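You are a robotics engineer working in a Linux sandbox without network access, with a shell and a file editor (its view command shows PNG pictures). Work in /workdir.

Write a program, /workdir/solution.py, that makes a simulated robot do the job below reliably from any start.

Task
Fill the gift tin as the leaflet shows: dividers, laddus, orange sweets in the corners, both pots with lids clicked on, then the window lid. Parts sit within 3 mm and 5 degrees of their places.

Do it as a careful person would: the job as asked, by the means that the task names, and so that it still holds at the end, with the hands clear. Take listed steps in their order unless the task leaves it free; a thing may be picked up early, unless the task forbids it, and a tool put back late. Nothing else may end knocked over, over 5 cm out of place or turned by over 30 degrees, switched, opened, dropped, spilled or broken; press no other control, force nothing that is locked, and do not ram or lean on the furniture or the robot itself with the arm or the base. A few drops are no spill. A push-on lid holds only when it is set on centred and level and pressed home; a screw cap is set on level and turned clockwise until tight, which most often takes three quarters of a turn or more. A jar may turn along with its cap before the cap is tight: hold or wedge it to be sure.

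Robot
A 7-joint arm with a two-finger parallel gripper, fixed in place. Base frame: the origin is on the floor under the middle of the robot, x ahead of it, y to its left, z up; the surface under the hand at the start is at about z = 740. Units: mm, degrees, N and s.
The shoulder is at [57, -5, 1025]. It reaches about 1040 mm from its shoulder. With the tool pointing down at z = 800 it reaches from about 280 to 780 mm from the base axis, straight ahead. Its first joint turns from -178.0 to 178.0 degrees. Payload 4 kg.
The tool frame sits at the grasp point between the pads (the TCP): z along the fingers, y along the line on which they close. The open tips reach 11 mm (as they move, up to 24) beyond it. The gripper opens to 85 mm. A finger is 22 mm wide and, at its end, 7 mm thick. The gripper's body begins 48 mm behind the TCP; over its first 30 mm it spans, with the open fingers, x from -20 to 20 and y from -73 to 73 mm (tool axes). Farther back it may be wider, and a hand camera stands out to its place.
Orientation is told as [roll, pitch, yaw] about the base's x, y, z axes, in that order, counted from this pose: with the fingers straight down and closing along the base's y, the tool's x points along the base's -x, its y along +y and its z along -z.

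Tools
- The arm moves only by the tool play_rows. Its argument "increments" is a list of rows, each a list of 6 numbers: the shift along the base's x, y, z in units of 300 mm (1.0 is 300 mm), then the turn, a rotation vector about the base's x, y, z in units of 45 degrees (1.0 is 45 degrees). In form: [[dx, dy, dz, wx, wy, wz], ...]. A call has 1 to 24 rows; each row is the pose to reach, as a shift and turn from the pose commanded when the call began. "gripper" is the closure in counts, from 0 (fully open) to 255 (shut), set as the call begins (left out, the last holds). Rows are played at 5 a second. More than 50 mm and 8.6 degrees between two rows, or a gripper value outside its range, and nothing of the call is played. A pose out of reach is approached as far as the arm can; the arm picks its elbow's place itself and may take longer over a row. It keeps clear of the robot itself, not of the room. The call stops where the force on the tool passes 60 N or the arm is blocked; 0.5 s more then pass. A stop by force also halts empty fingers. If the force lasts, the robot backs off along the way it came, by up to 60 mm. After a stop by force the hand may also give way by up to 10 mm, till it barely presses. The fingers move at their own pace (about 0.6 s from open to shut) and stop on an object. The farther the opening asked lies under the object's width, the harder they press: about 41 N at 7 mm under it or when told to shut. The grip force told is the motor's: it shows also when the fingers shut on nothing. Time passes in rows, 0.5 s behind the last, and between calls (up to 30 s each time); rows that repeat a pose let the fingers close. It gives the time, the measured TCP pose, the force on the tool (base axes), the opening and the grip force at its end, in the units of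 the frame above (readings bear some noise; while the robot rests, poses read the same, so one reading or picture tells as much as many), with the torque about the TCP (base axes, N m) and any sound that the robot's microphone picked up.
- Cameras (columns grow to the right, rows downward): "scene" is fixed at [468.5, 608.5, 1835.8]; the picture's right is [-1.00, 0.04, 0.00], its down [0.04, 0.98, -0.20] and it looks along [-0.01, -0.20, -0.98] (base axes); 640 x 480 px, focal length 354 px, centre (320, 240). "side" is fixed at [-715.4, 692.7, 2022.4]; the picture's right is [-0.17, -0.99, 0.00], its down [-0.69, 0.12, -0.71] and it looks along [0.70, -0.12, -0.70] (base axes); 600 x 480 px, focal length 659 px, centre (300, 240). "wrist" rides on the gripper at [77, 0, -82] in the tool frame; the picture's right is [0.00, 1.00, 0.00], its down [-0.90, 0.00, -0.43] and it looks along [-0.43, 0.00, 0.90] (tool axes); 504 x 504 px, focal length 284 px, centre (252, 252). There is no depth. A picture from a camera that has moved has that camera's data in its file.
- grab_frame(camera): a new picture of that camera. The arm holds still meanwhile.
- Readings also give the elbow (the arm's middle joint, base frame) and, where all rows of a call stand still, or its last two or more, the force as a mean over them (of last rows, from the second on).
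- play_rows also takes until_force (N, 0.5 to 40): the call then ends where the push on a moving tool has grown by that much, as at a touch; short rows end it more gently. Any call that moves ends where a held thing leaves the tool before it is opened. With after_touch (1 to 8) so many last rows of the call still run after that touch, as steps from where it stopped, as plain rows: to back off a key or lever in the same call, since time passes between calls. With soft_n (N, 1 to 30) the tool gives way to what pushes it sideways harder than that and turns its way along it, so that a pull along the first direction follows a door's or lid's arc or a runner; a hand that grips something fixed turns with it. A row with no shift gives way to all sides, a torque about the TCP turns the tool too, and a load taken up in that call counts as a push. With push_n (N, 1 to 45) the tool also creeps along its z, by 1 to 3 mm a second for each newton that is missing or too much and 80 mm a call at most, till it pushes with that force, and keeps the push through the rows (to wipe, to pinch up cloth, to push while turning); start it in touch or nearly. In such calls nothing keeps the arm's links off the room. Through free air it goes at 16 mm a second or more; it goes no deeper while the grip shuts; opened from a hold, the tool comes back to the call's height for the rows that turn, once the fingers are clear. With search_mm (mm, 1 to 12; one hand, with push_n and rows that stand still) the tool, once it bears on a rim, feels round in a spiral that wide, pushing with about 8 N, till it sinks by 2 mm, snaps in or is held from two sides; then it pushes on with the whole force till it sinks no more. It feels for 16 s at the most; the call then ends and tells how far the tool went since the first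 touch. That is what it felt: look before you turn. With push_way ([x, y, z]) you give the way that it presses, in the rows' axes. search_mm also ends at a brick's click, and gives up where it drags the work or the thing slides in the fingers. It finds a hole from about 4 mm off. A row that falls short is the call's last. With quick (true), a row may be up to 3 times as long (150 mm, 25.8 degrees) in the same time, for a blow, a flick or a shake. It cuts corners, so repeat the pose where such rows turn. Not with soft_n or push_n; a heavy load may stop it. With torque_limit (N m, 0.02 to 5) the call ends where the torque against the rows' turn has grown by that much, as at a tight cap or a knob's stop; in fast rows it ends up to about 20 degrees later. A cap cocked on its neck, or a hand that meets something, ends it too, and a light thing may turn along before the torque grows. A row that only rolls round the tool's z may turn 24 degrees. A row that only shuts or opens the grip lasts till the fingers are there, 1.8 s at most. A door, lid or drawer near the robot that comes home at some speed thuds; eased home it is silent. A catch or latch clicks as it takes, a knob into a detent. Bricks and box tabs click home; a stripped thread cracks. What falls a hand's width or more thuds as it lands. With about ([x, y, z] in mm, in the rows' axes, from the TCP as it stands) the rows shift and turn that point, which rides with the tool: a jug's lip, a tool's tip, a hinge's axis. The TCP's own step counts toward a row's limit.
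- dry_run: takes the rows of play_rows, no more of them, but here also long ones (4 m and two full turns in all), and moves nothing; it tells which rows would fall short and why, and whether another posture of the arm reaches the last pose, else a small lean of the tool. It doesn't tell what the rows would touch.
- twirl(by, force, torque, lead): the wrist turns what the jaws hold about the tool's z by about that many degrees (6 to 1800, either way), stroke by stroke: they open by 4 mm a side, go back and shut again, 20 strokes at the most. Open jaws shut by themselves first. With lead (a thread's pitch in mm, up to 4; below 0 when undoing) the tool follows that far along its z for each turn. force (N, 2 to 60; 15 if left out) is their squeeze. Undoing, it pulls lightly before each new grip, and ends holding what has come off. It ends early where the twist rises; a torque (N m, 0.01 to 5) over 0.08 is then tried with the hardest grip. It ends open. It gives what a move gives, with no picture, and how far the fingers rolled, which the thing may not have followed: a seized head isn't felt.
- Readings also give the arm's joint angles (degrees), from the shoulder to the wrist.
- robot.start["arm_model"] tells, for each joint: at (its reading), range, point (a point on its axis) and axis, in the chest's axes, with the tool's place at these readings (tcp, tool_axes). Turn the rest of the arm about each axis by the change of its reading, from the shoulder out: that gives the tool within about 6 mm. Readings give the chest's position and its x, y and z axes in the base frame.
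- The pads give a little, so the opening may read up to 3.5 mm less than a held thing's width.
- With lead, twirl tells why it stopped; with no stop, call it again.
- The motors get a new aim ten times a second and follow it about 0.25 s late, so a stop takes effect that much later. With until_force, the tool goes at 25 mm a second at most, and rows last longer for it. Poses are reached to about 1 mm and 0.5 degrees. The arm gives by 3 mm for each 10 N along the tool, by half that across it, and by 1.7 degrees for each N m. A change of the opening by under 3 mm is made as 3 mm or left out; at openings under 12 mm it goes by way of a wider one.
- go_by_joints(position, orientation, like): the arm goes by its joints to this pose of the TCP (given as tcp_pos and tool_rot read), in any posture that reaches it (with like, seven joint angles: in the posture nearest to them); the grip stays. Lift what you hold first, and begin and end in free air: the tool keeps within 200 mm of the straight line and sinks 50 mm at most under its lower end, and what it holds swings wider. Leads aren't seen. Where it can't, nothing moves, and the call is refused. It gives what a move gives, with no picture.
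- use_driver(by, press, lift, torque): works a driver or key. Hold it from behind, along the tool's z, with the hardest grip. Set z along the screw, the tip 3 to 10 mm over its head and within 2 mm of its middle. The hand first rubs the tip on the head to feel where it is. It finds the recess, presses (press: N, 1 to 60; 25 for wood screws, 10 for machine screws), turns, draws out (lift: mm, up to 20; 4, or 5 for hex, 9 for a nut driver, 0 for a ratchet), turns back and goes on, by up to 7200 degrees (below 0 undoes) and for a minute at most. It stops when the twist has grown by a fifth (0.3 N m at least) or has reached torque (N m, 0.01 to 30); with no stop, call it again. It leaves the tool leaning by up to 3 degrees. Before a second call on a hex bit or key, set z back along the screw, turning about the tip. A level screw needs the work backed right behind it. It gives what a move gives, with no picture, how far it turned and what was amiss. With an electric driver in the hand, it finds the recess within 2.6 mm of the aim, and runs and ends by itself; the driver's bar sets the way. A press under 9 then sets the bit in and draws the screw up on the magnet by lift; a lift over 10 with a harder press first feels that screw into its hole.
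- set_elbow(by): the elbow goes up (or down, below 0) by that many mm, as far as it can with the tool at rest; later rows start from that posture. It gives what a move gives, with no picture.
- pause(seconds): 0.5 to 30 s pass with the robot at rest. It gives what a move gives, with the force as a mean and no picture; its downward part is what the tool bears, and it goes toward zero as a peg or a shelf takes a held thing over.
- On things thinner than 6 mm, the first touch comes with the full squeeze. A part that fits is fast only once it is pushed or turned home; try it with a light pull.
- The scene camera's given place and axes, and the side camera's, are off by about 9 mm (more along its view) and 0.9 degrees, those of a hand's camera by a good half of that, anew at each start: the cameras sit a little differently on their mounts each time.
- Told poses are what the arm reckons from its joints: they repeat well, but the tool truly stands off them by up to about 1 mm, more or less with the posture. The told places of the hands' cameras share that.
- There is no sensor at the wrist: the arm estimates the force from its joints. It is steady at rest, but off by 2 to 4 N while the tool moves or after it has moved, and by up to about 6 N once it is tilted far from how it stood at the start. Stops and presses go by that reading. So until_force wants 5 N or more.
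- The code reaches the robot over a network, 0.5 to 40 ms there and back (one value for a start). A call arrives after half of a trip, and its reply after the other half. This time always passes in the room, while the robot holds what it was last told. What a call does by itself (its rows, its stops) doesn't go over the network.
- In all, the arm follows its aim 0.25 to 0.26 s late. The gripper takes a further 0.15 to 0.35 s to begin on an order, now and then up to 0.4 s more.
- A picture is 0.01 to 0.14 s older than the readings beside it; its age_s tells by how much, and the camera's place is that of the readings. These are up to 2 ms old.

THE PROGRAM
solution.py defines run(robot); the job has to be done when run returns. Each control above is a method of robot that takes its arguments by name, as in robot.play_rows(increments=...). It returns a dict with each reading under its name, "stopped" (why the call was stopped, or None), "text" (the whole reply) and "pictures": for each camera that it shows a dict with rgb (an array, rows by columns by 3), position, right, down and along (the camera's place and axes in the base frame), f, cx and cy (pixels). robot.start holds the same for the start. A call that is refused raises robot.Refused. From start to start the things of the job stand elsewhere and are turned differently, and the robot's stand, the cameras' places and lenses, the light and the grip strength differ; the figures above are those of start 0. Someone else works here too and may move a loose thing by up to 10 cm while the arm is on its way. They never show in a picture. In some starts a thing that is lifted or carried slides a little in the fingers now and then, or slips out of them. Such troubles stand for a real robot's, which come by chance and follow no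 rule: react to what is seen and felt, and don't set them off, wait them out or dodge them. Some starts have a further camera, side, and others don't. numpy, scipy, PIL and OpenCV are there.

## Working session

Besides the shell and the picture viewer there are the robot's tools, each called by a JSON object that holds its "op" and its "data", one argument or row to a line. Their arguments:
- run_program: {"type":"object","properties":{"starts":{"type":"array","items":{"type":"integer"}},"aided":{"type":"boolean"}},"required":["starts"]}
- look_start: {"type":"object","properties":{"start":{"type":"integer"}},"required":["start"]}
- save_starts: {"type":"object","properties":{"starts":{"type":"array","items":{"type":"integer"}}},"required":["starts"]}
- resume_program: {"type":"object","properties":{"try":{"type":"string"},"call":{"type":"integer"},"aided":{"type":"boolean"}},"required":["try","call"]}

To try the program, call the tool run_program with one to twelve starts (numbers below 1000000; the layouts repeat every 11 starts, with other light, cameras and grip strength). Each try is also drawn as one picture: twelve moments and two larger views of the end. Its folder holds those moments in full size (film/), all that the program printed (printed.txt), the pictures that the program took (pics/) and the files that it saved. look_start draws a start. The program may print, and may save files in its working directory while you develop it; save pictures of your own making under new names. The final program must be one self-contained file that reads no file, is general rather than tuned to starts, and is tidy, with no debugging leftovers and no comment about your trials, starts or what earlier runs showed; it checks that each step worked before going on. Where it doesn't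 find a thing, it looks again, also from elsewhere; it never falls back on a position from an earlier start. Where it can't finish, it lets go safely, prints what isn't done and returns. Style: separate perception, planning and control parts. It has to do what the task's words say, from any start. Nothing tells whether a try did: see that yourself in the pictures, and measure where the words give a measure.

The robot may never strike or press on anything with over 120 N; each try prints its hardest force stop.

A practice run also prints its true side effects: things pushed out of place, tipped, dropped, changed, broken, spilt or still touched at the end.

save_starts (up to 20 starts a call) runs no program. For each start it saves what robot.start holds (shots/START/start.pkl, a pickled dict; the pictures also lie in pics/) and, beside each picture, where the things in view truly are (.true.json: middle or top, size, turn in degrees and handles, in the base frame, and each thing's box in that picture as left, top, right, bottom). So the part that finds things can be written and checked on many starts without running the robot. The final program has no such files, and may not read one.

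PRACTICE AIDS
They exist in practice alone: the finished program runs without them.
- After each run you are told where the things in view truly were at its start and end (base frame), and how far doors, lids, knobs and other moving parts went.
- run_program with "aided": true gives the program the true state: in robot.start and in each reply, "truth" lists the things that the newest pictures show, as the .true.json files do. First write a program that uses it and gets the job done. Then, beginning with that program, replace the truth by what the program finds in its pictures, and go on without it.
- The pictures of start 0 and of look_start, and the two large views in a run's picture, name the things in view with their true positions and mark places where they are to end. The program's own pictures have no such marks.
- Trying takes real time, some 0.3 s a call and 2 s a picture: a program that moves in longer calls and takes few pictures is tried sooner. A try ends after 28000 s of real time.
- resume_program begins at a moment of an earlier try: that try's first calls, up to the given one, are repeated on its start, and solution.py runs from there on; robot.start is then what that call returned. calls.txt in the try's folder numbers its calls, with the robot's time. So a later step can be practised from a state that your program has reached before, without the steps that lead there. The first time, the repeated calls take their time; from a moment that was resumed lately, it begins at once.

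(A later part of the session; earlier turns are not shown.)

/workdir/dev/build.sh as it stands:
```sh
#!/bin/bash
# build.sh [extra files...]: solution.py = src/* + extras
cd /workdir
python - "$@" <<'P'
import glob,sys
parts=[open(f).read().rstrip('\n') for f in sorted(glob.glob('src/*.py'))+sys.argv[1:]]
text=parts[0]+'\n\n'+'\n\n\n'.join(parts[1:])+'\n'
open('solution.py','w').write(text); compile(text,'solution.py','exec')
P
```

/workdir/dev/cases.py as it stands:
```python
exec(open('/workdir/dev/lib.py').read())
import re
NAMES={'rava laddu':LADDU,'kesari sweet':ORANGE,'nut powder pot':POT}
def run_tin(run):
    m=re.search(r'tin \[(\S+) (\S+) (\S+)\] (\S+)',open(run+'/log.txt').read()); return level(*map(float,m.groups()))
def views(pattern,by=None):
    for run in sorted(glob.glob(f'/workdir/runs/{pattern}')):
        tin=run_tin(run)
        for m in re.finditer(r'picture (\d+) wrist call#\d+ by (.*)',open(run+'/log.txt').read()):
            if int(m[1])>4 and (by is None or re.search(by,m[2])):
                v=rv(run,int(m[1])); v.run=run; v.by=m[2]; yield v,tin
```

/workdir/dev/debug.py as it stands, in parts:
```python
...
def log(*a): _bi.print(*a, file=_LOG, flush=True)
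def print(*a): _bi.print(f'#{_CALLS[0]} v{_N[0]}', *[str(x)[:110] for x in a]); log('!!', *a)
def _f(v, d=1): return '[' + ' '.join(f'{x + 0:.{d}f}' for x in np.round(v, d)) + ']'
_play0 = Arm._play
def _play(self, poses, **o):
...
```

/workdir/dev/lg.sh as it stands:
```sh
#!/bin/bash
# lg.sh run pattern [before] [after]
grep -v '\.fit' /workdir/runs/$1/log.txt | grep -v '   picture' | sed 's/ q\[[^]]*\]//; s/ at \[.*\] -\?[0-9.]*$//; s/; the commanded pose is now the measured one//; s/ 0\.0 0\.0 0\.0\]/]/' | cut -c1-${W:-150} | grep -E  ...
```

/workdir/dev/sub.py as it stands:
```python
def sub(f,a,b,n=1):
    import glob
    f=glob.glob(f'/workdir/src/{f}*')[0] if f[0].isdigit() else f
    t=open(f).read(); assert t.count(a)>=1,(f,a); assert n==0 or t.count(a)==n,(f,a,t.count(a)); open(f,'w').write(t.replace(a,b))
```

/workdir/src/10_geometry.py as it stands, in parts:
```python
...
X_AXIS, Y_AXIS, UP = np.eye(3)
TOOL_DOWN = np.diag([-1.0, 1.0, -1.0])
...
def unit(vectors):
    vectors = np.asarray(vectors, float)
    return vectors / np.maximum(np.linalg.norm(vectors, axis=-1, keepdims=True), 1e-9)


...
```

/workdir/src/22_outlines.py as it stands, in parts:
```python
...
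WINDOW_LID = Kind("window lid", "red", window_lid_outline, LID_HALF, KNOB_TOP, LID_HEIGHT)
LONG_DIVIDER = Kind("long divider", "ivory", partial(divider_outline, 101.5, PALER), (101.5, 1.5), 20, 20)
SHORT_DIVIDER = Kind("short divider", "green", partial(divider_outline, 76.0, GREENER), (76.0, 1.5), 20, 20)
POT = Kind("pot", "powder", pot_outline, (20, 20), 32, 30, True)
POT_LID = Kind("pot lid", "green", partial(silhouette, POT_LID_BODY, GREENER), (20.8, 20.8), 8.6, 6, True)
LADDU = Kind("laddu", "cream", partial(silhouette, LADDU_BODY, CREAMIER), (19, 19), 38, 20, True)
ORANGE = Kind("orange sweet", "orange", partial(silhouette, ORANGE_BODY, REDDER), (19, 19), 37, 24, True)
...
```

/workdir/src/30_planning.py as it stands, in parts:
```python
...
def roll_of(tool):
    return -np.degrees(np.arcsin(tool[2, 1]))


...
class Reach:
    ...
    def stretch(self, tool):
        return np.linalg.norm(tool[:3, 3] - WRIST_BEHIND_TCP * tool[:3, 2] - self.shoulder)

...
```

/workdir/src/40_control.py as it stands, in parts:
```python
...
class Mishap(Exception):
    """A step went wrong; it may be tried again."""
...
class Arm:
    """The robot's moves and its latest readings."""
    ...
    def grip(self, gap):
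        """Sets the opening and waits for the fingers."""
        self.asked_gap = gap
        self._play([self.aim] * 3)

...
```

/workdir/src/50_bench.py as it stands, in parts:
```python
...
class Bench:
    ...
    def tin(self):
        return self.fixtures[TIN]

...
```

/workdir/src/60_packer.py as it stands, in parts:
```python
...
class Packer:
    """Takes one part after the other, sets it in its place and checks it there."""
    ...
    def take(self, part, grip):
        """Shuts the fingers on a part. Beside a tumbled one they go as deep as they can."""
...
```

```bash
cd /workdir && sed -i 's/return -np.degrees(np.arcsin(tool\[2, 1\]))/return np.degrees(np.arctan2(-tool[2, 1], np.hypot(*tool[:2, 1])))/' src/30_planning.py && W=210 dev/lg.sh 019_start22 . | tail -72 | head -62
```

```text
   fit short divider v11 x[0.0 0.0 0.0] 0/0 c0.00
   fit short divider v11 x[0.0 0.0 0.0] 0/0 c0.00
   fit short divider v11 x[0.0 0.0 0.0] 0/29 c0.00
   #66 n=3 z=873.0 e[-0.1 -0.7 -0.1 -0.5 -0.1 -0.2] F[1 -2 0] gap 85.1/85 g0 
   #69 n=3 z=872.7 e[0.4 0.0 -0.4 0.2 0.4 -0.2] F[-2 0 2] gap 85.1/85 g0 
   #72 n=3 z=874.0 e[-0.2 0.5 0.9 0.0 -0.1 0.0] F[-1 -1 0] gap 85.1/85 g0 
   fit short divider v14 x[-0.5 1.5 -8.5 0.0 0.0 0.1] 30/264 c1.00
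  examine short divider v12 [697.8 221.3 760.0] tilt 88 x 33 up 123 tumbled True TRUTH short divider [697.0, 221.0, 760.0] d[-0.8 -0.3 0.0] yaw 33.0 tilt 90
  rescue short divider 0
  take short divider cost 6.7 at [697.8 221.3 760.0] tilt 88 lean -0 roll -0 twist 15 rise 0.0 gap 32 spin 0.0 stretch 617 in hand [65.0 0.0 20.4]
   #75 n=5 z=826.2 e[0.5 -0.8 -0.1 -0.1 -0.2 0.0] F[-1 1 2] gap 32.3/32 g0 
   #76 n=16 until=7 z=780.7 e[-0.3 0.2 0.1 0.0 -0.2 0.0] F[-1 0 3] gap 32.3/32 g0 
   #77 n=3 z=781.2 e[-0.1 0.3 0.5 0.1 0.1 0.0] F[-2 -1 4] gap 20.1/12 g31 
  set_down [435.2 453.7 774.4] tilt 90 lean 0 twist 43
   #78 n=4 z=826.4 e[0.0 -0.3 0.1 0.1 0.1 0.0] F[0 -1 0] gap 20.1/12 g31 
   #79 n=22 z=820.1 e[0.3 0.2 -0.3 -0.1 -0.1 0.1] F[-1 1 2] gap 20.1/12 g30 
   #80 n=14 until=6 z=794.9 e[0.4 -0.2 7.5 -0.1 -0.1 0.0] F[-1 1 1] gap 20.1/12 g31 stopped in row 14: touch
   #81 n=1 z=794.9 e[-0.1 0.1 -0.5 0.0 0.0 0.1] F[-1 1 0] gap 20.1/12 g31 
   #82 n=3 z=794.9 e[-0.1 0.1 -0.4 0.0 0.0 0.1] F[-1 1 0] gap 32.0/32 g0 
   #83 n=3 z=826.8 e[-0.3 -0.1 0.5 0.1 0.0 0.0] F[-2 2 0] gap 32.0/32 g0 
   #84 n=6 z=872.7 e[-0.4 0.2 -0.4 0.3 -0.2 -0.3] F[-3 -1 -1] gap 85.1/85 g0 
   #87 n=3 z=872.5 e[0.0 0.7 -0.6 -0.1 0.4 0.1] F[-3 0 1] gap 85.1/85 g0 
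   #90 n=3 z=873.7 e[-0.1 -0.6 0.6 0.3 0.1 0.0] F[1 0 0] gap 85.1/85 g0 
   fit short divider v17 x[-3.2 -2.0 6.6] 41/264 c0.98
  examine short divider v15 [425.8 452.8 774.9] tilt 83 x 90 up 180 tumbled True TRUTH short divider [426.0, 453.0, 774.0] d[0.2 0.2 -0.9] yaw 90.0 tilt 90
===== short divider 2 t=352
  rescue short divider 0
  take short divider cost 21.0 at [425.8 452.8 774.9] tilt 83 lean 1 roll -63 twist 39 rise 0.0 gap 28 spin 180 stretch 430 in hand [40.0 -3.4 23.8]
   #93 n=17 z=807.9 e[0.3 -0.1 -0.4 0.1 -0.1 -0.2] F[-3 -2 -2] gap 27.7/28 g0 
   #94 n=15 until=7 z=788.1 e[0.9 0.0 -0.1 0.1 -0.1 -0.2] F[-3 -3 -2] gap 27.7/28 g0 
   #95 n=3 z=789.2 e[0.6 0.0 1.0 0.2 -0.3 0.2] F[-2 -2 0] gap 3.3/0 g27 
   #96 n=5 z=851.5 e[-0.9 -0.8 -0.4 -0.1 0.2 -0.1] F[-2 0 -2] gap 3.3/0 g26 
   #97 n=17 z=811.9 e[-0.3 -0.1 -0.6 -0.1 -0.1 0.1] F[-2 1 0] gap 2.6/0 g26 
   TRUTH held short divider [555.0, 414.0, 788.0] d[-0.1 0.0 -1.4] yaw 45.0 tilt 2
   fit short divider v18 x[3.3 0.1 -1.0 0.0 0.0 -0.1] 48/48 c0.76
   fit rim v18 x[-0.2 0.7 0.0 0.0 0.0 -0.1] 58/66 c0.00
   #100 n=1 z=811.5 e[0.4 0.5 0.0 -0.1 -0.1 0.0] F[0 2 -1] gap 2.6/0 g26 
   #101 n=2 until=6 z=809.1 e[0.2 0.2 0.6 -0.2 0.0 0.0] F[-1 0 1] gap 2.6/0 g26 
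   #102 n=17 z=809.1 e[0.0 0.4 3.0 0.0 0.1 0.0] F[-3 0 5] gap 2.6/0 g26 
   #103 n=17 z=809.0 e[-0.2 0.4 2.9 -0.1 0.2 0.0] F[-2 1 4] gap 2.6/0 g26 
   #104 n=17 z=809.2 e[0.1 0.6 3.2 0.2 0.0 0.1] F[-1 0 5] gap 2.6/0 g26 
   #105 n=17 z=808.9 e[1.1 -0.3 2.7 0.0 0.3 0.0] F[-1 -2 6] gap 2.6/0 g26 
   #106 n=17 z=809.0 e[1.1 0.0 3.1 0.2 0.0 -0.1] F[1 0 6] gap 2.6/0 g26 
   #107 n=17 z=808.9 e[1.7 -0.3 2.9 0.0 0.1 0.2] F[0 0 7] gap 2.6/0 g26 
   #108 n=17 z=808.6 e[1.1 -0.2 2.7 0.0 0.0 0.1] F[-1 -1 7] gap 2.6/0 g26 
   #109 n=17 z=808.6 e[1.2 -0.4 3.0 0.0 -0.3 0.1] F[0 -1 4] gap 2.6/0 g26 
   #110 n=17 z=808.4 e[1.6 -0.3 2.8 0.0 -0.1 0.0] F[1 2 6] gap 2.6/0 g26 
   #111 n=17 z=808.3 e[1.0 -0.5 2.9 0.0 0.0 0.2] F[0 -2 4] gap 2.6/0 g26 
  seat False [1.0 -0.5 24.8 0.0 0.0 0.2]
   #112 n=2 z=813.9 e[0.6 0.3 0.1 0.2 -0.1 -0.1] F[-1 -1 0] gap 2.6/0 g26 
   #113 n=3 z=834.7 e[-0.5 -0.2 -0.2 0.1 0.0 -0.1] F[-1 1 0] gap 2.6/0 g26 
   #114 n=5 z=813.2 e[-0.3 -0.4 -0.3 0.1 0.0 0.1] F[-1 0 2] gap 2.6/0 g26 
   TRUTH held short divider [553.0, 411.0, 788.0] d[-1.9 -2.4 -1.8] yaw 45.0 tilt 0
   fit short divider v19 x[-1.7 -0.1 -0.6] 47/48 c0.76
   fit rim v19 x[0.0 -0.3 0.0] 61/69 c0.00
   #117 n=1 z=812.3 e[-0.3 0.5 0.3 0.2 -0.1 0.1] F[-2 0 2] gap 2.6/0 g26 
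   #118 n=2 until=6 z=808.5 e[0.0 0.0 -0.5 0.1 0.0 0.1] F[0 0 2] gap 2.6/0 g26 
   #119 n=17 z=805.7 e[0.2 0.3 0.2 -0.3 0.0 0.2] F[0 1 1] gap 2.6/0 g26 
   #120 n=17 z=802.3 e[0.3 -0.5 -0.4 -0.1 -0.2 0.1] F[0 1 1] gap 2.6/0 g26 
   #121 n=17 z=798.7 e[0.2 -0.4 -0.6] F[-1 0 0] gap 3.3/0 g26 
   #122 n=17 z=795.1 e[0.4 -0.4 -0.6 0.0 0.1 0.0] F[-1 1 1] gap 3.3/0 g26 
   #123 n=17 z=791.6 e[0.1 -0.1 -0.5 0.0 0.1 -0.1] F[-5 2 1] gap 3.3/0 g26 
```

```bash
cd /workdir && cat > dev/drop.py <<'E'
# practice overlay: drops parts on purpose at random moments of the carry
import random as _rnd
_CHANCE = {LONG_DIVIDER: .4, SHORT_DIVIDER: .4, POT: 0, POT_LID: 0, LADDU: .35, ORANGE: .35, WINDOW_LID: .6}
_ARMED = [None]; _R = [None]
_take1 = Packer.take
def _take(s, part, grip):
    _take1(s, part, grip)
    if _R[0] is None: _R[0] = _rnd.Random(int(s.bench.tin[0, 3] * 1000))
    fresh = not getattr(s, '_dropped', False); s._dropped = False
    if _R[0].random() < _CHANCE[part.kind] * (1 if fresh else .15): _ARMED[0] = [_R[0].randint(3, 24), s]
Packer.take = _take
_play1 = Arm._play
def _play2(self, poses, **o):
    a = _ARMED[0]
    if a is None or a[1].held is None: _ARMED[0] = None; return _play1(self, poses, **o)
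    if not o and len(poses) < a[0]: a[0] -= len(poses); return _play1(self, poses)
    _ARMED[0] = None; a[1]._dropped = True
    if not o: _play1(self, poses[:a[0]])
    self.asked_gap = a[1].grip.handling.width + 16
    _play1(self, [self.aim] * 3)
    log('  DROP', a[1].part.kind.name, _f(self.pose[:3, 3], 0)); raise Mishap('test drop')
Arm._play = _play2
E
cat > dev/sum.sh <<'E'
#!/bin/bash
# sum.sh run : the recovery events of a run
W=${W:-190} /workdir/dev/lg.sh $1 'DROP|examine|take.*(tilt [1-9]|gap [234]0|gap 32)|set_down|!!|sits False|(seat|lower|cap) False' | grep -v '^--\|test drop' | sed 's/ TRUTH [a-z ]*\[[^]]*\]/ TRUTH/; s/ tumbled True/ T/; s/ tumbled False/ U/; s/ stretch.*//; s/; the commanded.*//; s/orange sweet/orange/; s/ divider//; s/ spin [0-9.]*//; s/ yaw [-0-9.]*//; s/\([0-9][0-9][0-9]\)\.[0-9]/\1/g; s/^ *//'
E
chmod +x dev/sum.sh; python - <<'E'
exec(open('dev/sub.py').read())
sub('dev/debug.py',"def print(*a): _bi.print(f'#{_CALLS[0]} v{_N[0]}', *[str(x)[:110] for x in a]); log('!!', *a)","def print(*a):\n    if a[0][:3] in ('Giv', 'The'): _bi.print(f'#{_CALLS[0]} v{_N[0]}', *[str(x)[:110] for x in a])\n    log(f'!! #{_CALLS[0]} v{_N[0]}', *a)")
E
dev/build.sh dev/debug.py dev/drop.py
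```

```text
(no output)
```

{"op": "run_program", "data": {
  "starts": [33,34,35],
  "aided": true
}}

```text
start 33: the program ran to its end; ended at 662 s after 393 calls; force stops 0; side effects: none; picture: runs/020_start33/film.png
truly, at the start (base frame, mm): long divider middle [643.0, 304.0, 762.0], turned 33.0 degrees; long divider middle [658.0, 282.0, 762.0], turned 33.0 degrees; short divider middle [673.0, 259.0, 762.0], turned 33.0 degrees; short divider middle [687.0, 236.0, 762.0], turned 33.0 degrees; short divider middle [702.0, 214.0, 762.0], turned 33.0 degrees; rava laddu middle [134.0, 655.0, 762.0], turned -42.0 degrees; rava laddu middle [184.0, 609.0, 762.0], turned -42.0 degrees; rava laddu middle [233.0, 564.0, 762.0], turned -42.0 degrees; rava laddu middle [283.0, 519.0, 762.0], turned -42.0 degrees; rava laddu middle [180.0, 705.0, 762.0], turned -42.0 degrees; rava laddu middle [230.0, 660.0, 762.0], turned -42.0 degrees; kesari sweet middle [279.0, 614.0, 762.0], turned -42.0 degrees; kesari sweet middle [328.0, 569.0, 762.0], turned -42.0 degrees; kesari sweet middle [226.0, 755.0, 762.0], turned -42.0 degrees; kesari sweet middle [276.0, 710.0, 762.0], turned -42.0 degrees; nut powder pot middle [325.0, 664.0, 760.0], turned -42.0 degrees
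truly, at the end (base frame, mm): long divider middle [552.0, 436.0, 774.0], turned 51.0 degrees; long divider middle [501.0, 432.0, 760.0], turned 135.0 degrees; short divider middle [674.0, 261.0, 762.0], turned 33.0 degrees; short divider middle [688.0, 238.0, 762.0], turned 33.0 degrees; short divider middle [702.0, 215.0, 762.0], turned 33.0 degrees; rava laddu middle [134.0, 655.0, 762.0], turned -42.0 degrees; rava laddu middle [184.0, 609.0, 762.0], turned -42.0 degrees; rava laddu middle [233.0, 564.0, 762.0], turned -42.0 degrees; rava laddu middle [283.0, 519.0, 762.0], turned -42.0 degrees; rava laddu middle [180.0, 705.0, 762.0], turned -42.0 degrees; rava laddu middle [230.0, 660.0, 762.0], turned -42.0 degrees; kesari sweet middle [279.0, 614.0, 762.0], turned -42.0 degrees; kesari sweet middle [328.0, 569.0, 762.0], turned -42.0 degrees; kesari sweet middle [226.0, 755.0, 762.0], turned -42.0 degrees; kesari sweet middle [276.0, 710.0, 762.0], turned -42.0 degrees; nut powder pot middle [325.0, 664.0, 760.0], turned -42.0 degrees
#391 v84 Giving up: a long divider keeps going wrong. Not done: long divider, short divider, pot, pot lid, laddu, orange sweet, window lid

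start 34: the program ran to its end; ended at 1106 s after 645 calls; force stops 0; side effects: none; picture: runs/020_start34/film.png
truly, at the start (base frame, mm): long divider middle [626.0, -321.0, 762.0], turned 5.0 degrees; long divider middle [628.0, -348.0, 762.0], turned 5.0 degrees; short divider middle [630.0, -375.0, 762.0], turned 5.0 degrees; short divider middle [632.0, -402.0, 762.0], turned 5.0 degrees; short divider middle [634.0, -429.0, 762.0], turned 5.0 degrees; rava laddu middle [614.0, 250.0, 762.0], turned -84.0 degrees; rava laddu middle [621.0, 184.0, 762.0], turned -84.0 degrees; rava laddu middle [629.0, 117.0, 762.0], turned -84.0 degrees; rava laddu middle [636.0, 51.0, 762.0], turned -84.0 degrees; rava laddu middle [681.0, 258.0, 762.0], turned -84.0 degrees; rava laddu middle [689.0, 191.0, 762.0], turned -84.0 degrees; kesari sweet middle [696.0, 125.0, 762.0], turned -84.0 degrees; kesari sweet middle [704.0, 58.0, 762.0], turned -84.0 degrees; kesari sweet middle [749.0, 265.0, 762.0], turned -84.0 degrees; kesari sweet middle [756.0, 199.0, 762.0], turned -84.0 degrees; nut powder pot middle [764.0, 132.0, 760.0], turned -84.0 degrees
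truly, at the end (base frame, mm): long divider middle [661.0, -151.0, 760.0], turned 90.0 degrees; long divider middle [610.0, -151.0, 760.0], turned -90.0 degrees; short divider middle [636.0, -202.0, 760.0], turned 0.0 degrees; short divider middle [636.0, -101.0, 760.0], turned 0.0 degrees; short divider middle [636.0, -151.0, 760.0], turned 0.0 degrees; rava laddu middle [584.0, -177.0, 768.0], turned -45.0 degrees; rava laddu middle [687.0, -177.0, 768.0], turned -90.0 degrees; rava laddu middle [629.0, 117.0, 762.0], turned -75.0 degrees; rava laddu middle [636.0, 51.0, 762.0], turned -84.0 degrees; rava laddu middle [585.0, -125.0, 768.0], turned 7.0 degrees; rava laddu middle [687.0, -126.0, 768.0], turned -90.0 degrees; kesari sweet middle [696.0, 125.0, 762.0], turned -84.0 degrees; kesari sweet middle [704.0, 58.0, 762.0], turned -84.0 degrees; kesari sweet middle [749.0, 265.0, 762.0], turned -84.0 degrees; kesari sweet middle [756.0, 199.0, 762.0], turned -84.0 degrees; nut powder pot middle [635.0, -125.0, 766.0], turned -90.0 degrees
#644 v131 Giving up: a laddu keeps going wrong. Not done: laddu, orange sweet, window lid

start 35: the program ran to its end; ended at 1848 s after 1004 calls; force stops 0; side effects: none; picture: runs/020_start35/film.png
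truly, at the start (base frame, mm): long divider middle [575.0, -389.0, 762.0], turned -1.0 degrees; long divider middle [575.0, -416.0, 762.0], turned -1.0 degrees; short divider middle [574.0, -443.0, 762.0], turned -1.0 degrees; short divider middle [574.0, -470.0, 762.0], turned -1.0 degrees; short divider middle [573.0, -497.0, 762.0], turned -1.0 degrees; rava laddu middle [590.0, 222.0, 762.0], turned -102.0 degrees; rava laddu middle [576.0, 157.0, 762.0], turned -102.0 degrees; rava laddu middle [562.0, 91.0, 762.0], turned -102.0 degrees; rava laddu middle [548.0, 26.0, 762.0], turned -102.0 degrees; rava laddu middle [656.0, 208.0, 762.0], turned -102.0 degrees; rava laddu middle [642.0, 142.0, 762.0], turned -102.0 degrees; kesari sweet middle [628.0, 77.0, 762.0], turned -102.0 degrees; kesari sweet middle [614.0, 11.0, 762.0], turned -102.0 degrees; kesari sweet middle [723.0, 194.0, 762.0], turned -102.0 degrees; kesari sweet middle [709.0, 128.0, 762.0], turned -102.0 degrees; nut powder pot middle [695.0, 63.0, 760.0], turned -102.0 degrees
truly, at the end (base frame, mm): long divider middle [661.0, -199.0, 760.0], turned -90.0 degrees; long divider middle [610.0, -199.0, 760.0], turned 90.0 degrees; short divider middle [636.0, -149.0, 760.0], turned 0.0 degrees; short divider middle [636.0, -200.0, 760.0], turned 0.0 degrees; short divider middle [636.0, -250.0, 760.0], turned 0.0 degrees; rava laddu middle [585.0, 227.0, 762.0], turned -103.0 degrees; rava laddu middle [571.0, 161.0, 762.0], turned -103.0 degrees; rava laddu middle [556.0, 96.0, 762.0], turned -103.0 degrees; rava laddu middle [542.0, 30.0, 762.0], turned -102.0 degrees; rava laddu middle [585.0, -173.0, 768.0], turned -179.0 degrees; rava laddu middle [671.0, 46.0, 762.0], turned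 -121.0 degrees; kesari sweet middle [622.0, 82.0, 762.0], turned -102.0 degrees; kesari sweet middle [634.0, 31.0, 762.0], turned -103.0 degrees; kesari sweet middle [717.0, 198.0, 762.0], turned -102.0 degrees; kesari sweet middle [703.0, 132.0, 762.0], turned -102.0 degrees; nut powder pot middle [637.0, -174.0, 766.0], turned -180.0 degrees
#1002 v212 Giving up: a laddu keeps going wrong. Not done: laddu, orange sweet, window lid
```

```bash
cd /workdir; for r in 020_start33 020_start34; do echo "== $r"; dev/sum.sh $r | head -44; done
```

```text
== 020_start33
DROP long [602 395 836]
examine long v16 [640 361 745] tilt 88 x 50 up -40 T TRUTH d[-0.1 -0.8 -4.0] tilt 90
take long cost 19.7 at [640 361 745] tilt 88 lean 17 roll 0 twist 16 rise 1.4 gap 32
set_down [552 365 775] tilt 90 lean 18 twist -31
examine long v19 [553 354 775] tilt 90 x 0 up -90 T TRUTH d[-0.4 -0.3 -1.8] tilt 90
take long cost 23.2 at [553 354 775] tilt 90 lean -2 roll 60 twist -34 rise 0.0 gap 32
seat False [0.5 0.3 4.3 0.1 0.2 0.1]
seat False [0.6 0.1 4.8 0.1 0.1 -0.2]
seat False [0.6 -0.2 4.8 0.2 0.1 0.1]
!! #144 v24 Long: it won't go into its place.
examine long v26 [552 358 775] tilt 92 x 1 up -89 T TRUTH d[-0.6 -0.6 -1.2] tilt 90
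take long cost 25.2 at [552 358 775] tilt 92 lean -1 roll 62 twist -32 rise 0.0 gap 32
!! #167 v29 Long: the fingers met something on the way down.
examine long v31 [552 358 775] tilt 92 x 1 up -89 T TRUTH d[-0.4 -0.4 -1.5] tilt 90
take long cost 27.1 at [552 358 775] tilt 92 lean -2 roll 62 twist -40 rise 0.0 gap 32
DROP long [525 370 846]
examine long v35 [555 432 775] tilt 92 x 53 up -37 T TRUTH d[-0.2 -0.8 -1.1] tilt 90
take long cost 31.0 at [555 432 775] tilt 92 lean 12 roll 62 twist 15 rise 0.0 gap 32
!! #203 v37 Long: the fingers met something on the way down.
examine long v39 [554 433 775] tilt 89 x 53 up -37 T TRUTH d[0.6 -0.4 -1.0] tilt 90
take long cost 31.4 at [554 433 775] tilt 89 lean 24 roll 59 twist 13 rise 0.0 gap 32
!! #219 v41 Long: the fingers met something on the way down.
examine long v43 [554 434 775] tilt 91 x 53 up -37 T TRUTH d[-0.1 -0.2 -1.1] tilt 90
take long cost 35.7 at [554 434 775] tilt 91 lean 24 roll 61 twist 15 rise 0.0 gap 32
!! #235 v45 Long: the fingers met something on the way down.
examine long v47 [554 434 775] tilt 91 x 53 up -37 T TRUTH d[-0.4 -0.4 -1.3] tilt 90
take long cost 40.9 at [554 434 775] tilt 91 lean 12 roll 61 twist 15 rise 0.0 gap 32
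!! #251 v49 Long: the fingers met something on the way down.
examine long v51 [554 434 775] tilt 87 x 53 up -37 T TRUTH d[0.0 -0.2 -1.4] tilt 90
take long cost 41.1 at [554 434 775] tilt 87 lean 24 roll 57 twist 13 rise 0.0 gap 32
!! #267 v53 Long: the fingers met something on the way down.
examine long v55 [553 433 774] tilt 90 x 53 up -37 T TRUTH d[0.3 0.2 -0.4] tilt 90
take long cost 45.5 at [553 433 774] tilt 90 lean 25 roll 60 twist 15 rise 0.0 gap 32
!! #283 v57 Long: the fingers met something on the way down.
examine long v59 [553 434 775] tilt 92 x 53 up -37 T TRUTH d[0.3 -0.1 -1.2] tilt 90
take long cost 51.1 at [553 434 775] tilt 92 lean 12 roll 62 twist 15 rise 0.0 gap 32
!! #299 v61 Long: the fingers met something on the way down.
examine long v63 [552 435 774] tilt 90 x 52 up -38 T TRUTH d[0.2 -0.2 -0.9] tilt 90
take long cost 51.5 at [552 435 774] tilt 90 lean 25 roll 60 twist 13 rise 0.0 gap 32
!! #316 v65 Long: the fingers met something on the way down.
examine long v67 [553 435 775] tilt 91 x 52 up -38 T TRUTH d[-0.1 -0.2 -1.0] tilt 90
take long cost 55.6 at [553 435 775] tilt 91 lean 25 roll 61 twist 14 rise 0.0 gap 32
!! #332 v69 Long: the fingers met something on the way down.
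examine long v71 [552 435 775] tilt 91 x 52 up -38 T TRUTH d[0.2 0.0 -1.0] tilt 90
== 020_start34
sits False pot lid 0 [2.1 -1.4 0.0]
DROP laddu [682 242 844]
examine laddu v40 [694 244 764] tilt 0 x -180 up -0 U TRUTH d[0.5 -0.4 -2.1] tilt 0
DROP laddu [695 233 844]
examine laddu v45 [702 228 763] tilt 0 x -2 up -0 U TRUTH d[0.3 -0.5 -1.6] tilt 0
DROP laddu [637 2 846]
examine laddu v56 [641 -3.1 765] tilt 28 x -91 up -92 T TRUTH d[0.3 0.1 -2.2] tilt 27
take laddu cost 1.3 at [641 -3.1 765] tilt 28 lean 0 roll -0 twist -90 rise 0.0 gap 52
set_down [528 -520 740] tilt 1 lean 28 twist 0
examine laddu v60 [529 -520 759] tilt 0 x 11 up 0 U TRUTH d[-0.2 -0.4 -0.8] tilt 0
DROP laddu [535 -510 846]
examine laddu v65 [546 -522 759] tilt 0 x 93 up 0 U TRUTH d[0.0 0.1 -0.8] tilt 0
!! #416 v71 Laddu: it isn't where it was seen.
examine laddu v73 [642 123 823] tilt 5 x 149 up 93 T TRUTH d[-13.3 -6.4 -61.2] tilt 0
take laddu cost 1.0 at [642 123 823] tilt 5 lean 0 roll -0 twist 78 rise 0.0 gap 52
!! #433 v76 Laddu: the fingers didn't get it.
DROP laddu [629 117 844]
examine laddu v83 [646 118 824] tilt 5 x -105 up 62 T TRUTH d[-17.8 -1.5 -62.8] tilt 0
take laddu cost 0.6 at [646 118 824] tilt 5 lean 0 roll -0 twist 49 rise 0.0 gap 52
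!! #481 v86 Laddu: the fingers didn't get it.
examine laddu v88 [650 121 822] tilt 7 x -86 up 171 T TRUTH d[-21.4 -4.2 -60.9] tilt 0
take laddu cost 0.3 at [650 121 822] tilt 7 lean 0 roll -0 twist -22 rise 0.0 gap 52
!! #499 v91 Laddu: the fingers didn't get it.
examine laddu v93 [649 119 824] tilt 6 x -118 up -158 T TRUTH d[-20.5 -2.1 -62.1] tilt 0
take laddu cost 0.2 at [649 119 824] tilt 6 lean 0 roll -0 twist 9 rise 0.0 gap 52
!! #517 v96 Laddu: the fingers didn't get it.
examine laddu v98 [649 119 824] tilt 5 x 55 up 173 T TRUTH d[-20.8 -2.2 -62.3] tilt 0
take laddu cost 0.3 at [649 119 824] tilt 5 lean 0 roll -0 twist -11 rise 0.0 gap 52
!! #535 v101 Laddu: the fingers didn't get it.
examine laddu v103 [639 121 826] tilt 8 x -91 up -36 T TRUTH d[-10.4 -4.3 -64.0] tilt 0
take laddu cost 0.7 at [639 121 826] tilt 8 lean 0 roll -0 twist -42 rise 0.0 gap 52
!! #553 v106 Laddu: the fingers didn't get it.
examine laddu v108 [640 121 825] tilt 3 x 106 up -4 T TRUTH d[-11.1 -4.0 -63.1] tilt 0
take laddu cost 0.2 at [640 121 825] tilt 3 lean 0 roll -0 twist -2 rise 0.0 gap 52
!! #571 v111 Laddu: the fingers didn't get it.
examine laddu v113 [647 118 822] tilt 7 x -93 up -6 T TRUTH d[-18.2 -1.6 -60.2] tilt 0
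take laddu cost 0.8 at [647 118 822] tilt 7 lean 0 roll -0 twist -31 rise 0.0 gap 52
!! #589 v116 Laddu: the fingers didn't get it.
examine laddu v118 [640 122 825] tilt 1 x 139 up 79 T TRUTH d[-11.7 -5.2 -63.9] tilt 0
take laddu cost 0.4 at [640 122 825] tilt 1 lean 0 roll -0 twist 18 rise 0.0 gap 52
!! #607 v121 Laddu: the fingers didn't get it.
examine laddu v123 [640 121 824] tilt 5 x -176 up -40 T TRUTH d[-11.5 -4.5 -62.5] tilt 0
take laddu cost 0.6 at [640 121 824] tilt 5 lean 0 roll -0 twist -52 rise 0.0 gap 52
!! #625 v126 Laddu: the fingers didn't get it.
```

```bash
cd /workdir && dev/sum.sh 020_start35 | head -50; W=170 dev/lg.sh 020_start33 '!! #(167|203|219) ' 3 0; python dev/sv.py 020_start34 73 83 56
```

```text
DROP long [611 -225 835]
examine long v19 at [610 -199 767] none
examine long v22 [608 -15.7 751] tilt 100 x 168 up -101 T TRUTH d[5.9 26.7 10.6] tilt 0
take long cost 3.1 at [608 -15.7 751] tilt 100 lean 2 roll 0 twist -10 rise 0.0 gap 32
!! #83 v24 Long: the fingers didn't get it.
examine orange v26 [641 30.5 762] tilt 0 x -96 up -0 U TRUTH d[0.0 -1.5 -0.3] tilt 0
examine long v29 [724 63.1 752] tilt 89 x 78 up 168 T TRUTH d[-28.5 1.9 7.9] tilt 0
take long cost 3.7 at [724 63.1 752] tilt 89 lean -2 roll -0 twist 70 rise 0.0 gap 32
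!! #109 v31 Long: the fingers didn't get it.
examine long v33 [721 63.1 750] tilt 94 x 78 up -12 T TRUTH d[-29.0 2.9 9.3] tilt 0
take long cost 4.2 at [721 63.1 750] tilt 94 lean 1 roll -0 twist -110 rise 0.0 gap 32
!! #126 v35 Long: the fingers didn't get it.
examine long v37 [718 66.3 750] tilt 93 x 78 up -12 T TRUTH d[-28.1 0.7 9.1] tilt 0
take long cost 4.4 at [718 66.3 750] tilt 93 lean -2 roll 0 twist 75 rise 0.0 gap 32
!! #143 v39 Long: the fingers didn't get it.
examine long v41 [718 70.5 751] tilt 85 x 78 up 168 T TRUTH d[-29.7 -3.5 8.8] tilt 0
take long cost 5.2 at [718 70.5 751] tilt 85 lean 2 roll 0 twist -105 rise 0.0 gap 32
!! #160 v43 Long: the fingers didn't get it.
examine long v45 [609 -210 772] tilt 7 x 95 up 65 T TRUTH d[-0.3 1.8 -0.7] tilt 7
take long cost 2.4 at [609 -210 772] tilt 7 lean 6 roll -4 twist -63 rise 0.0 gap 20
seat False [1.8 -1.1 8.4 0.0 -0.2 -0.2]
seat False [1.3 -1.6 6.8 0.0 -0.6 -0.5]
seat False [0.3 -0.5 6.0 0.2 -0.2 -0.3]
!! #246 v50 Long: it won't go into its place.
examine long v52 at [610 -200 770] none
examine long v55 [609 -208 773] tilt 6 x 94 up 72 T TRUTH d[-0.5 0.5 -1.4] tilt 7
take long cost 2.7 at [609 -208 773] tilt 6 lean -6 roll 2 twist 113 rise 0.0 gap 20
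DROP long [610 -206 838]
examine long v60 [602 -188 767] tilt 101 x 155 up 67 T TRUTH d[-0.7 -1.6 0.0] tilt 94
take long cost 0.1 at [602 -188 767] tilt 101 lean -8 roll -0 twist -6 rise 0.0 gap 32
set_down [599 -116 774] tilt 90 lean -0 twist 57
examine long v63 [593 -109 774] tilt 93 x -135 up 135 T TRUTH d[-0.5 -2.3 -0.2] tilt 90
take long cost 24.1 at [593 -109 774] tilt 93 lean -2 roll -63 twist 54 rise 0.0 gap 32
DROP short [631 -256 836]
examine short v73 [636 -255 768] tilt 0 x -0 up -0 U TRUTH d[-0.4 -1.2 1.1] tilt 0
DROP short [629 -258 835]
examine short v81 [634 -257 782] tilt 2 x -0 up 61 T TRUTH d[-0.3 -2.3 -1.7] tilt 2
take short cost 0.7 at [634 -257 782] tilt 2 lean -1 roll -2 twist 24 rise 0.0 gap 20
DROP short [611 -330 835]
examine short v88 [616 -329 749] tilt 0 x -0 up -0 U TRUTH d[-0.7 -1.5 0.1] tilt 0
!! #501 v93 Pot: it can't be taken as it stands.
!! #501 v93 Pot: there is no room to take it.
DROP laddu [671 48 844]
examine laddu v111 [673 50.3 801] tilt 10 x 51 up -9 T TRUTH d[-2.5 -4.3 -39.8] tilt 0
take laddu cost 0.2 at [673 50.3 801] tilt 10 lean 0 roll -0 twist -15 rise 0.0 gap 52
!! #642 v114 Laddu: the fingers didn't get it.
examine laddu v116 [675 51.2 802] tilt 9 x -147 up 9 T TRUTH d[-4.2 -5.2 -40.9] tilt 0
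take laddu cost 0.1 at [675 51.2 802] tilt 9 lean 0 roll -0 twist 5 rise 0.0 gap 52
!! #661 v119 Laddu: the fingers didn't get it.
examine laddu v121 [674 50.8 804] tilt 12 x -11 up 23 T TRUTH d[-3.2 -4.8 -42.4] tilt 0
  take long divider cost 25.2 at [552.6 358.6 775.2] tilt 92 lean -1 roll 62 twist -32 rise 0.0 gap 32 spin 0 stretch 579 in hand [-70.5 5.0 24.5]
   #166 n=17 z=811.2 e[0.4 -0.3 -0.7 0.1 -0.2 0.0] F[0 2 -3] gap 31.6/32 g0 
   #167 n=15 until=7 z=797.3 e[0.5 -10.5 6.8 -0.5 -0.3 -0.1] F[1 2 -1] gap 31.6/32 g0 stopped in row 14: touch
!! #167 v29 Long divider: the fingers met something on the way down.
--
  take long divider cost 31.0 at [555.2 432.8 775.1] tilt 92 lean 12 roll 62 twist 15 rise 0.0 gap 32 spin 0 stretch 673 in hand [55.2 5.0 38.6]
   #202 n=15 z=813.5 e[0.3 0.0 0.5 -0.1 -0.3 -0.1] F[-2 1 -5] gap 31.9/32 g0 
   #203 n=16 until=7 z=797.3 e[6.1 -4.4 5.4 -0.2 -0.6 -0.2] F[-1 1 -4] gap 31.6/32 g0 stopped in row 16: touch
!! #203 v37 Long divider: the fingers met something on the way down.
--
  take long divider cost 31.4 at [554.4 433.4 775.0] tilt 89 lean 24 roll 59 twist 13 rise 0.0 gap 32 spin 0 stretch 664 in hand [-20.6 5.0 20.3]
   #218 n=14 z=816.8 e[-0.2 0.0 0.2 -0.4 0.1 0.0] F[0 2 -2] gap 32.5/32 g0 
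   #219 n=16 until=7 z=801.2 e[10.4 -8.1 7.9 -0.1 -0.3 -0.1] F[1 1 -2] gap 32.5/32 g0 stopped in row 14: touch
!! #219 v41 Long divider: the fingers met something on the way down.
```

View /tmp/m1.png

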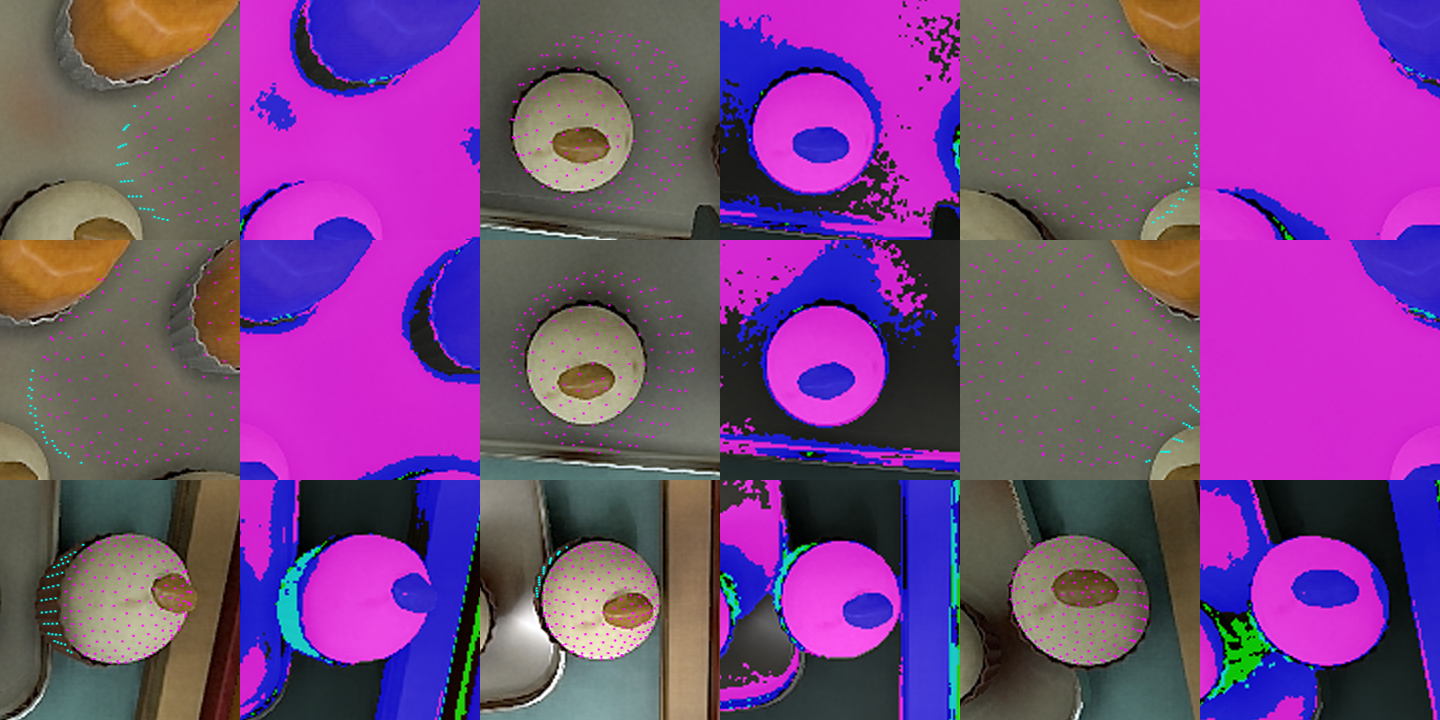

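```bash
cd /workdir && cat > dev/t7.py <<'E'
def run(robot):
    import PIL.Image as I
    st=robot.start; print_=_bi.print
    R=Rotation.from_euler("xyz", st["tool_rot"], degrees=True).as_matrix() @ TOOL_DOWN
    d=-unit(UP-R[2,1]*R[:,1])
    print_(st['tcp_pos'],st['contact_force'],st['torque'],st['joint angles'],st['elbow'])
    ims=[robot.grab_frame(camera=c)['pictures'][c]['rgb'] for c in ('wrist','scene')]
    for i in range(6):
        r=robot.play_rows(increments=[list(d*2.5/300)+[0,0,0]]*3); print_(r['tcp_pos'],r['contact_force'],r['torque'])
        if np.linalg.norm(r['contact_force'])>25: break
    ims.append(robot.grab_frame(camera='wrist')['pictures']['wrist']['rgb'])
    I.fromarray(np.hstack([i[:480] for i in ims])).save('both.png')
E
dev/build.sh dev/debug.py dev/t7.py
```

```text
(no output)
```

{"op": "resume_program", "data": {
  "try": "020_start33",
  "call": 167
}}

```text
start 33: the program ran to its end; ended at 342 s after 9 calls; force stops 0; side effects: tin cross1 is still touched; picture: runs/021_start33/film.png
truly, at the start (base frame, mm): long divider middle [643.0, 304.0, 762.0], turned 33.0 degrees; long divider middle [658.0, 282.0, 762.0], turned 33.0 degrees; short divider middle [673.0, 259.0, 762.0], turned 33.0 degrees; short divider middle [687.0, 236.0, 762.0], turned 33.0 degrees; short divider middle [702.0, 214.0, 762.0], turned 33.0 degrees; rava laddu middle [134.0, 655.0, 762.0], turned -42.0 degrees; rava laddu middle [184.0, 609.0, 762.0], turned -42.0 degrees; rava laddu middle [233.0, 564.0, 762.0], turned -42.0 degrees; rava laddu middle [283.0, 519.0, 762.0], turned -42.0 degrees; rava laddu middle [180.0, 705.0, 762.0], turned -42.0 degrees; rava laddu middle [230.0, 660.0, 762.0], turned -42.0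 degrees; kesari sweet middle [279.0, 614.0, 762.0], turned -42.0 degrees; kesari sweet middle [328.0, 569.0, 762.0], turned -42.0 degrees; kesari sweet middle [226.0, 755.0, 762.0], turned -42.0 degrees; kesari sweet middle [276.0, 710.0, 762.0], turned -42.0 degrees; nut powder pot middle [325.0, 664.0, 760.0], turned -42.0 degrees
truly, at the end (base frame, mm): long divider middle [552.0, 358.0, 774.0], turned 1.0 degrees; long divider middle [501.0, 431.0, 760.0], turned 135.0 degrees; short divider middle [676.0, 270.0, 762.0], turned 32.0 degrees; short divider middle [690.0, 246.0, 762.0], turned 32.0 degrees; short divider middle [704.0, 223.0, 762.0], turned 32.0 degrees; rava laddu middle [134.0, 655.0, 762.0], turned -42.0 degrees; rava laddu middle [184.0, 609.0, 762.0], turned -42.0 degrees; rava laddu middle [233.0, 564.0, 762.0], turned -42.0 degrees; rava laddu middle [283.0, 519.0, 762.0], turned -42.0 degrees; rava laddu middle [180.0, 705.0, 762.0], turned -42.0 degrees; rava laddu middle [230.0, 660.0, 762.0], turned -42.0 degrees; kesari sweet middle [279.0, 614.0, 762.0], turned -42.0 degrees; kesari sweet middle [328.0, 569.0, 762.0], turned -42.0 degrees; kesari sweet middle [226.0, 755.0, 762.0], turned -42.0 degrees; kesari sweet middle [276.0, 710.0, 762.0], turned -42.0 degrees; nut powder pot middle [325.0, 664.0, 760.0], turned -42.0 degrees
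[624.1, 330.0, 797.4] [1.0, 2.1, -1.2] [0.07, 0.05, 0.2] [-10.0, 70.6, -30.8, 77.1, -47.9, 45.9, 36.7] [449.0, -74.8, 1168.0]
[624.2, 330.3, 796.9] [0.1, 1.0, 1.8] [-0.25, -0.03, 0.09]
[625.0, 331.9, 796.4] [-0.5, -0.6, 3.2] [-0.45, -0.06, 0.05]
[625.4, 334.1, 795.9] [-1.0, -0.7, 4.4] [-0.58, -0.15, 0.09]
[625.8, 335.8, 795.4] [0.2, -1.0, 5.2] [-0.67, -0.19, 0.12]
[626.0, 338.3, 795.2] [-0.9, -1.5, 5.4] [-0.56, -0.25, 0.02]
[626.1, 340.4, 794.8] [-0.1, -1.6, 7.1] [-0.79, -0.13, 0.03]
```

{"op": "resume_program", "data": {
  "try": "020_start33",
  "call": 219
}}

```text
start 33: the program ran to its end; ended at 417 s after 9 calls; force stops 0; side effects: gift tin is still touched; picture: runs/022_start33/film.png
truly, at the start (base frame, mm): long divider middle [643.0, 304.0, 762.0], turned 33.0 degrees; long divider middle [658.0, 282.0, 762.0], turned 33.0 degrees; short divider middle [673.0, 259.0, 762.0], turned 33.0 degrees; short divider middle [687.0, 236.0, 762.0], turned 33.0 degrees; short divider middle [702.0, 214.0, 762.0], turned 33.0 degrees; rava laddu middle [134.0, 655.0, 762.0], turned -42.0 degrees; rava laddu middle [184.0, 609.0, 762.0], turned -42.0 degrees; rava laddu middle [233.0, 564.0, 762.0], turned -42.0 degrees; rava laddu middle [283.0, 519.0, 762.0], turned -42.0 degrees; rava laddu middle [180.0, 705.0, 762.0], turned -42.0 degrees; rava laddu middle [230.0, 660.0, 762.0], turned -42.0 degrees; kesari sweet middle [279.0, 614.0, 762.0], turned -42.0 degrees; kesari sweet middle [328.0, 569.0, 762.0], turned -42.0 degrees; kesari sweet middle [226.0, 755.0, 762.0], turned -42.0 degrees; kesari sweet middle [276.0, 710.0, 762.0], turned -42.0 degrees; nut powder pot middle [325.0, 664.0, 760.0], turned -42.0 degrees
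truly, at the end (base frame, mm): long divider middle [554.0, 434.0, 774.0], turned 53.0 degrees; long divider middle [500.0, 432.0, 760.0], turned 135.0 degrees; short divider middle [674.0, 261.0, 762.0], turned 33.0 degrees; short divider middle [688.0, 238.0, 762.0], turned 33.0 degrees; short divider middle [702.0, 215.0, 762.0], turned 33.0 degrees; rava laddu middle [134.0, 655.0, 762.0], turned -42.0 degrees; rava laddu middle [184.0, 609.0, 762.0], turned -42.0 degrees; rava laddu middle [233.0, 564.0, 762.0], turned -42.0 degrees; rava laddu middle [283.0, 519.0, 762.0], turned -42.0 degrees; rava laddu middle [180.0, 705.0, 762.0], turned -42.0 degrees; rava laddu middle [230.0, 660.0, 762.0], turned -42.0 degrees; kesari sweet middle [279.0, 614.0, 762.0], turned -42.0 degrees; kesari sweet middle [328.0, 569.0, 762.0], turned -42.0 degrees; kesari sweet middle [226.0, 755.0, 762.0], turned -42.0 degrees; kesari sweet middle [276.0, 710.0, 762.0], turned -42.0 degrees; nut powder pot middle [325.0, 664.0, 760.0], turned -42.0 degrees
[587.5, 421.5, 801.4] [0.7, 1.0, -2.4] [0.22, 0.2, 0.13] [0.6, 83.3, -46.8, 48.2, -14.6, 67.7, 32.0] [477.0, -2.8, 1079.0]
[587.5, 421.5, 801.4] [2.7, 0.1, -1.4] [0.17, 0.15, 0.24]
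[587.4, 421.5, 801.3] [3.5, -2.4, 0.5] [0.04, 0.1, 0.18]
[587.4, 421.6, 801.1] [5.1, -3.9, 2.8] [-0.1, 0.05, 0.2]
[587.3, 421.7, 801.0] [6.4, -5.4, 4.2] [-0.2, -0.02, 0.22]
[587.5, 421.8, 800.5] [6.0, -7.2, 5.8] [-0.28, -0.04, 0.19]
[587.4, 421.9, 800.4] [8.5, -7.8, 6.7] [-0.36, -0.06, 0.24]
```

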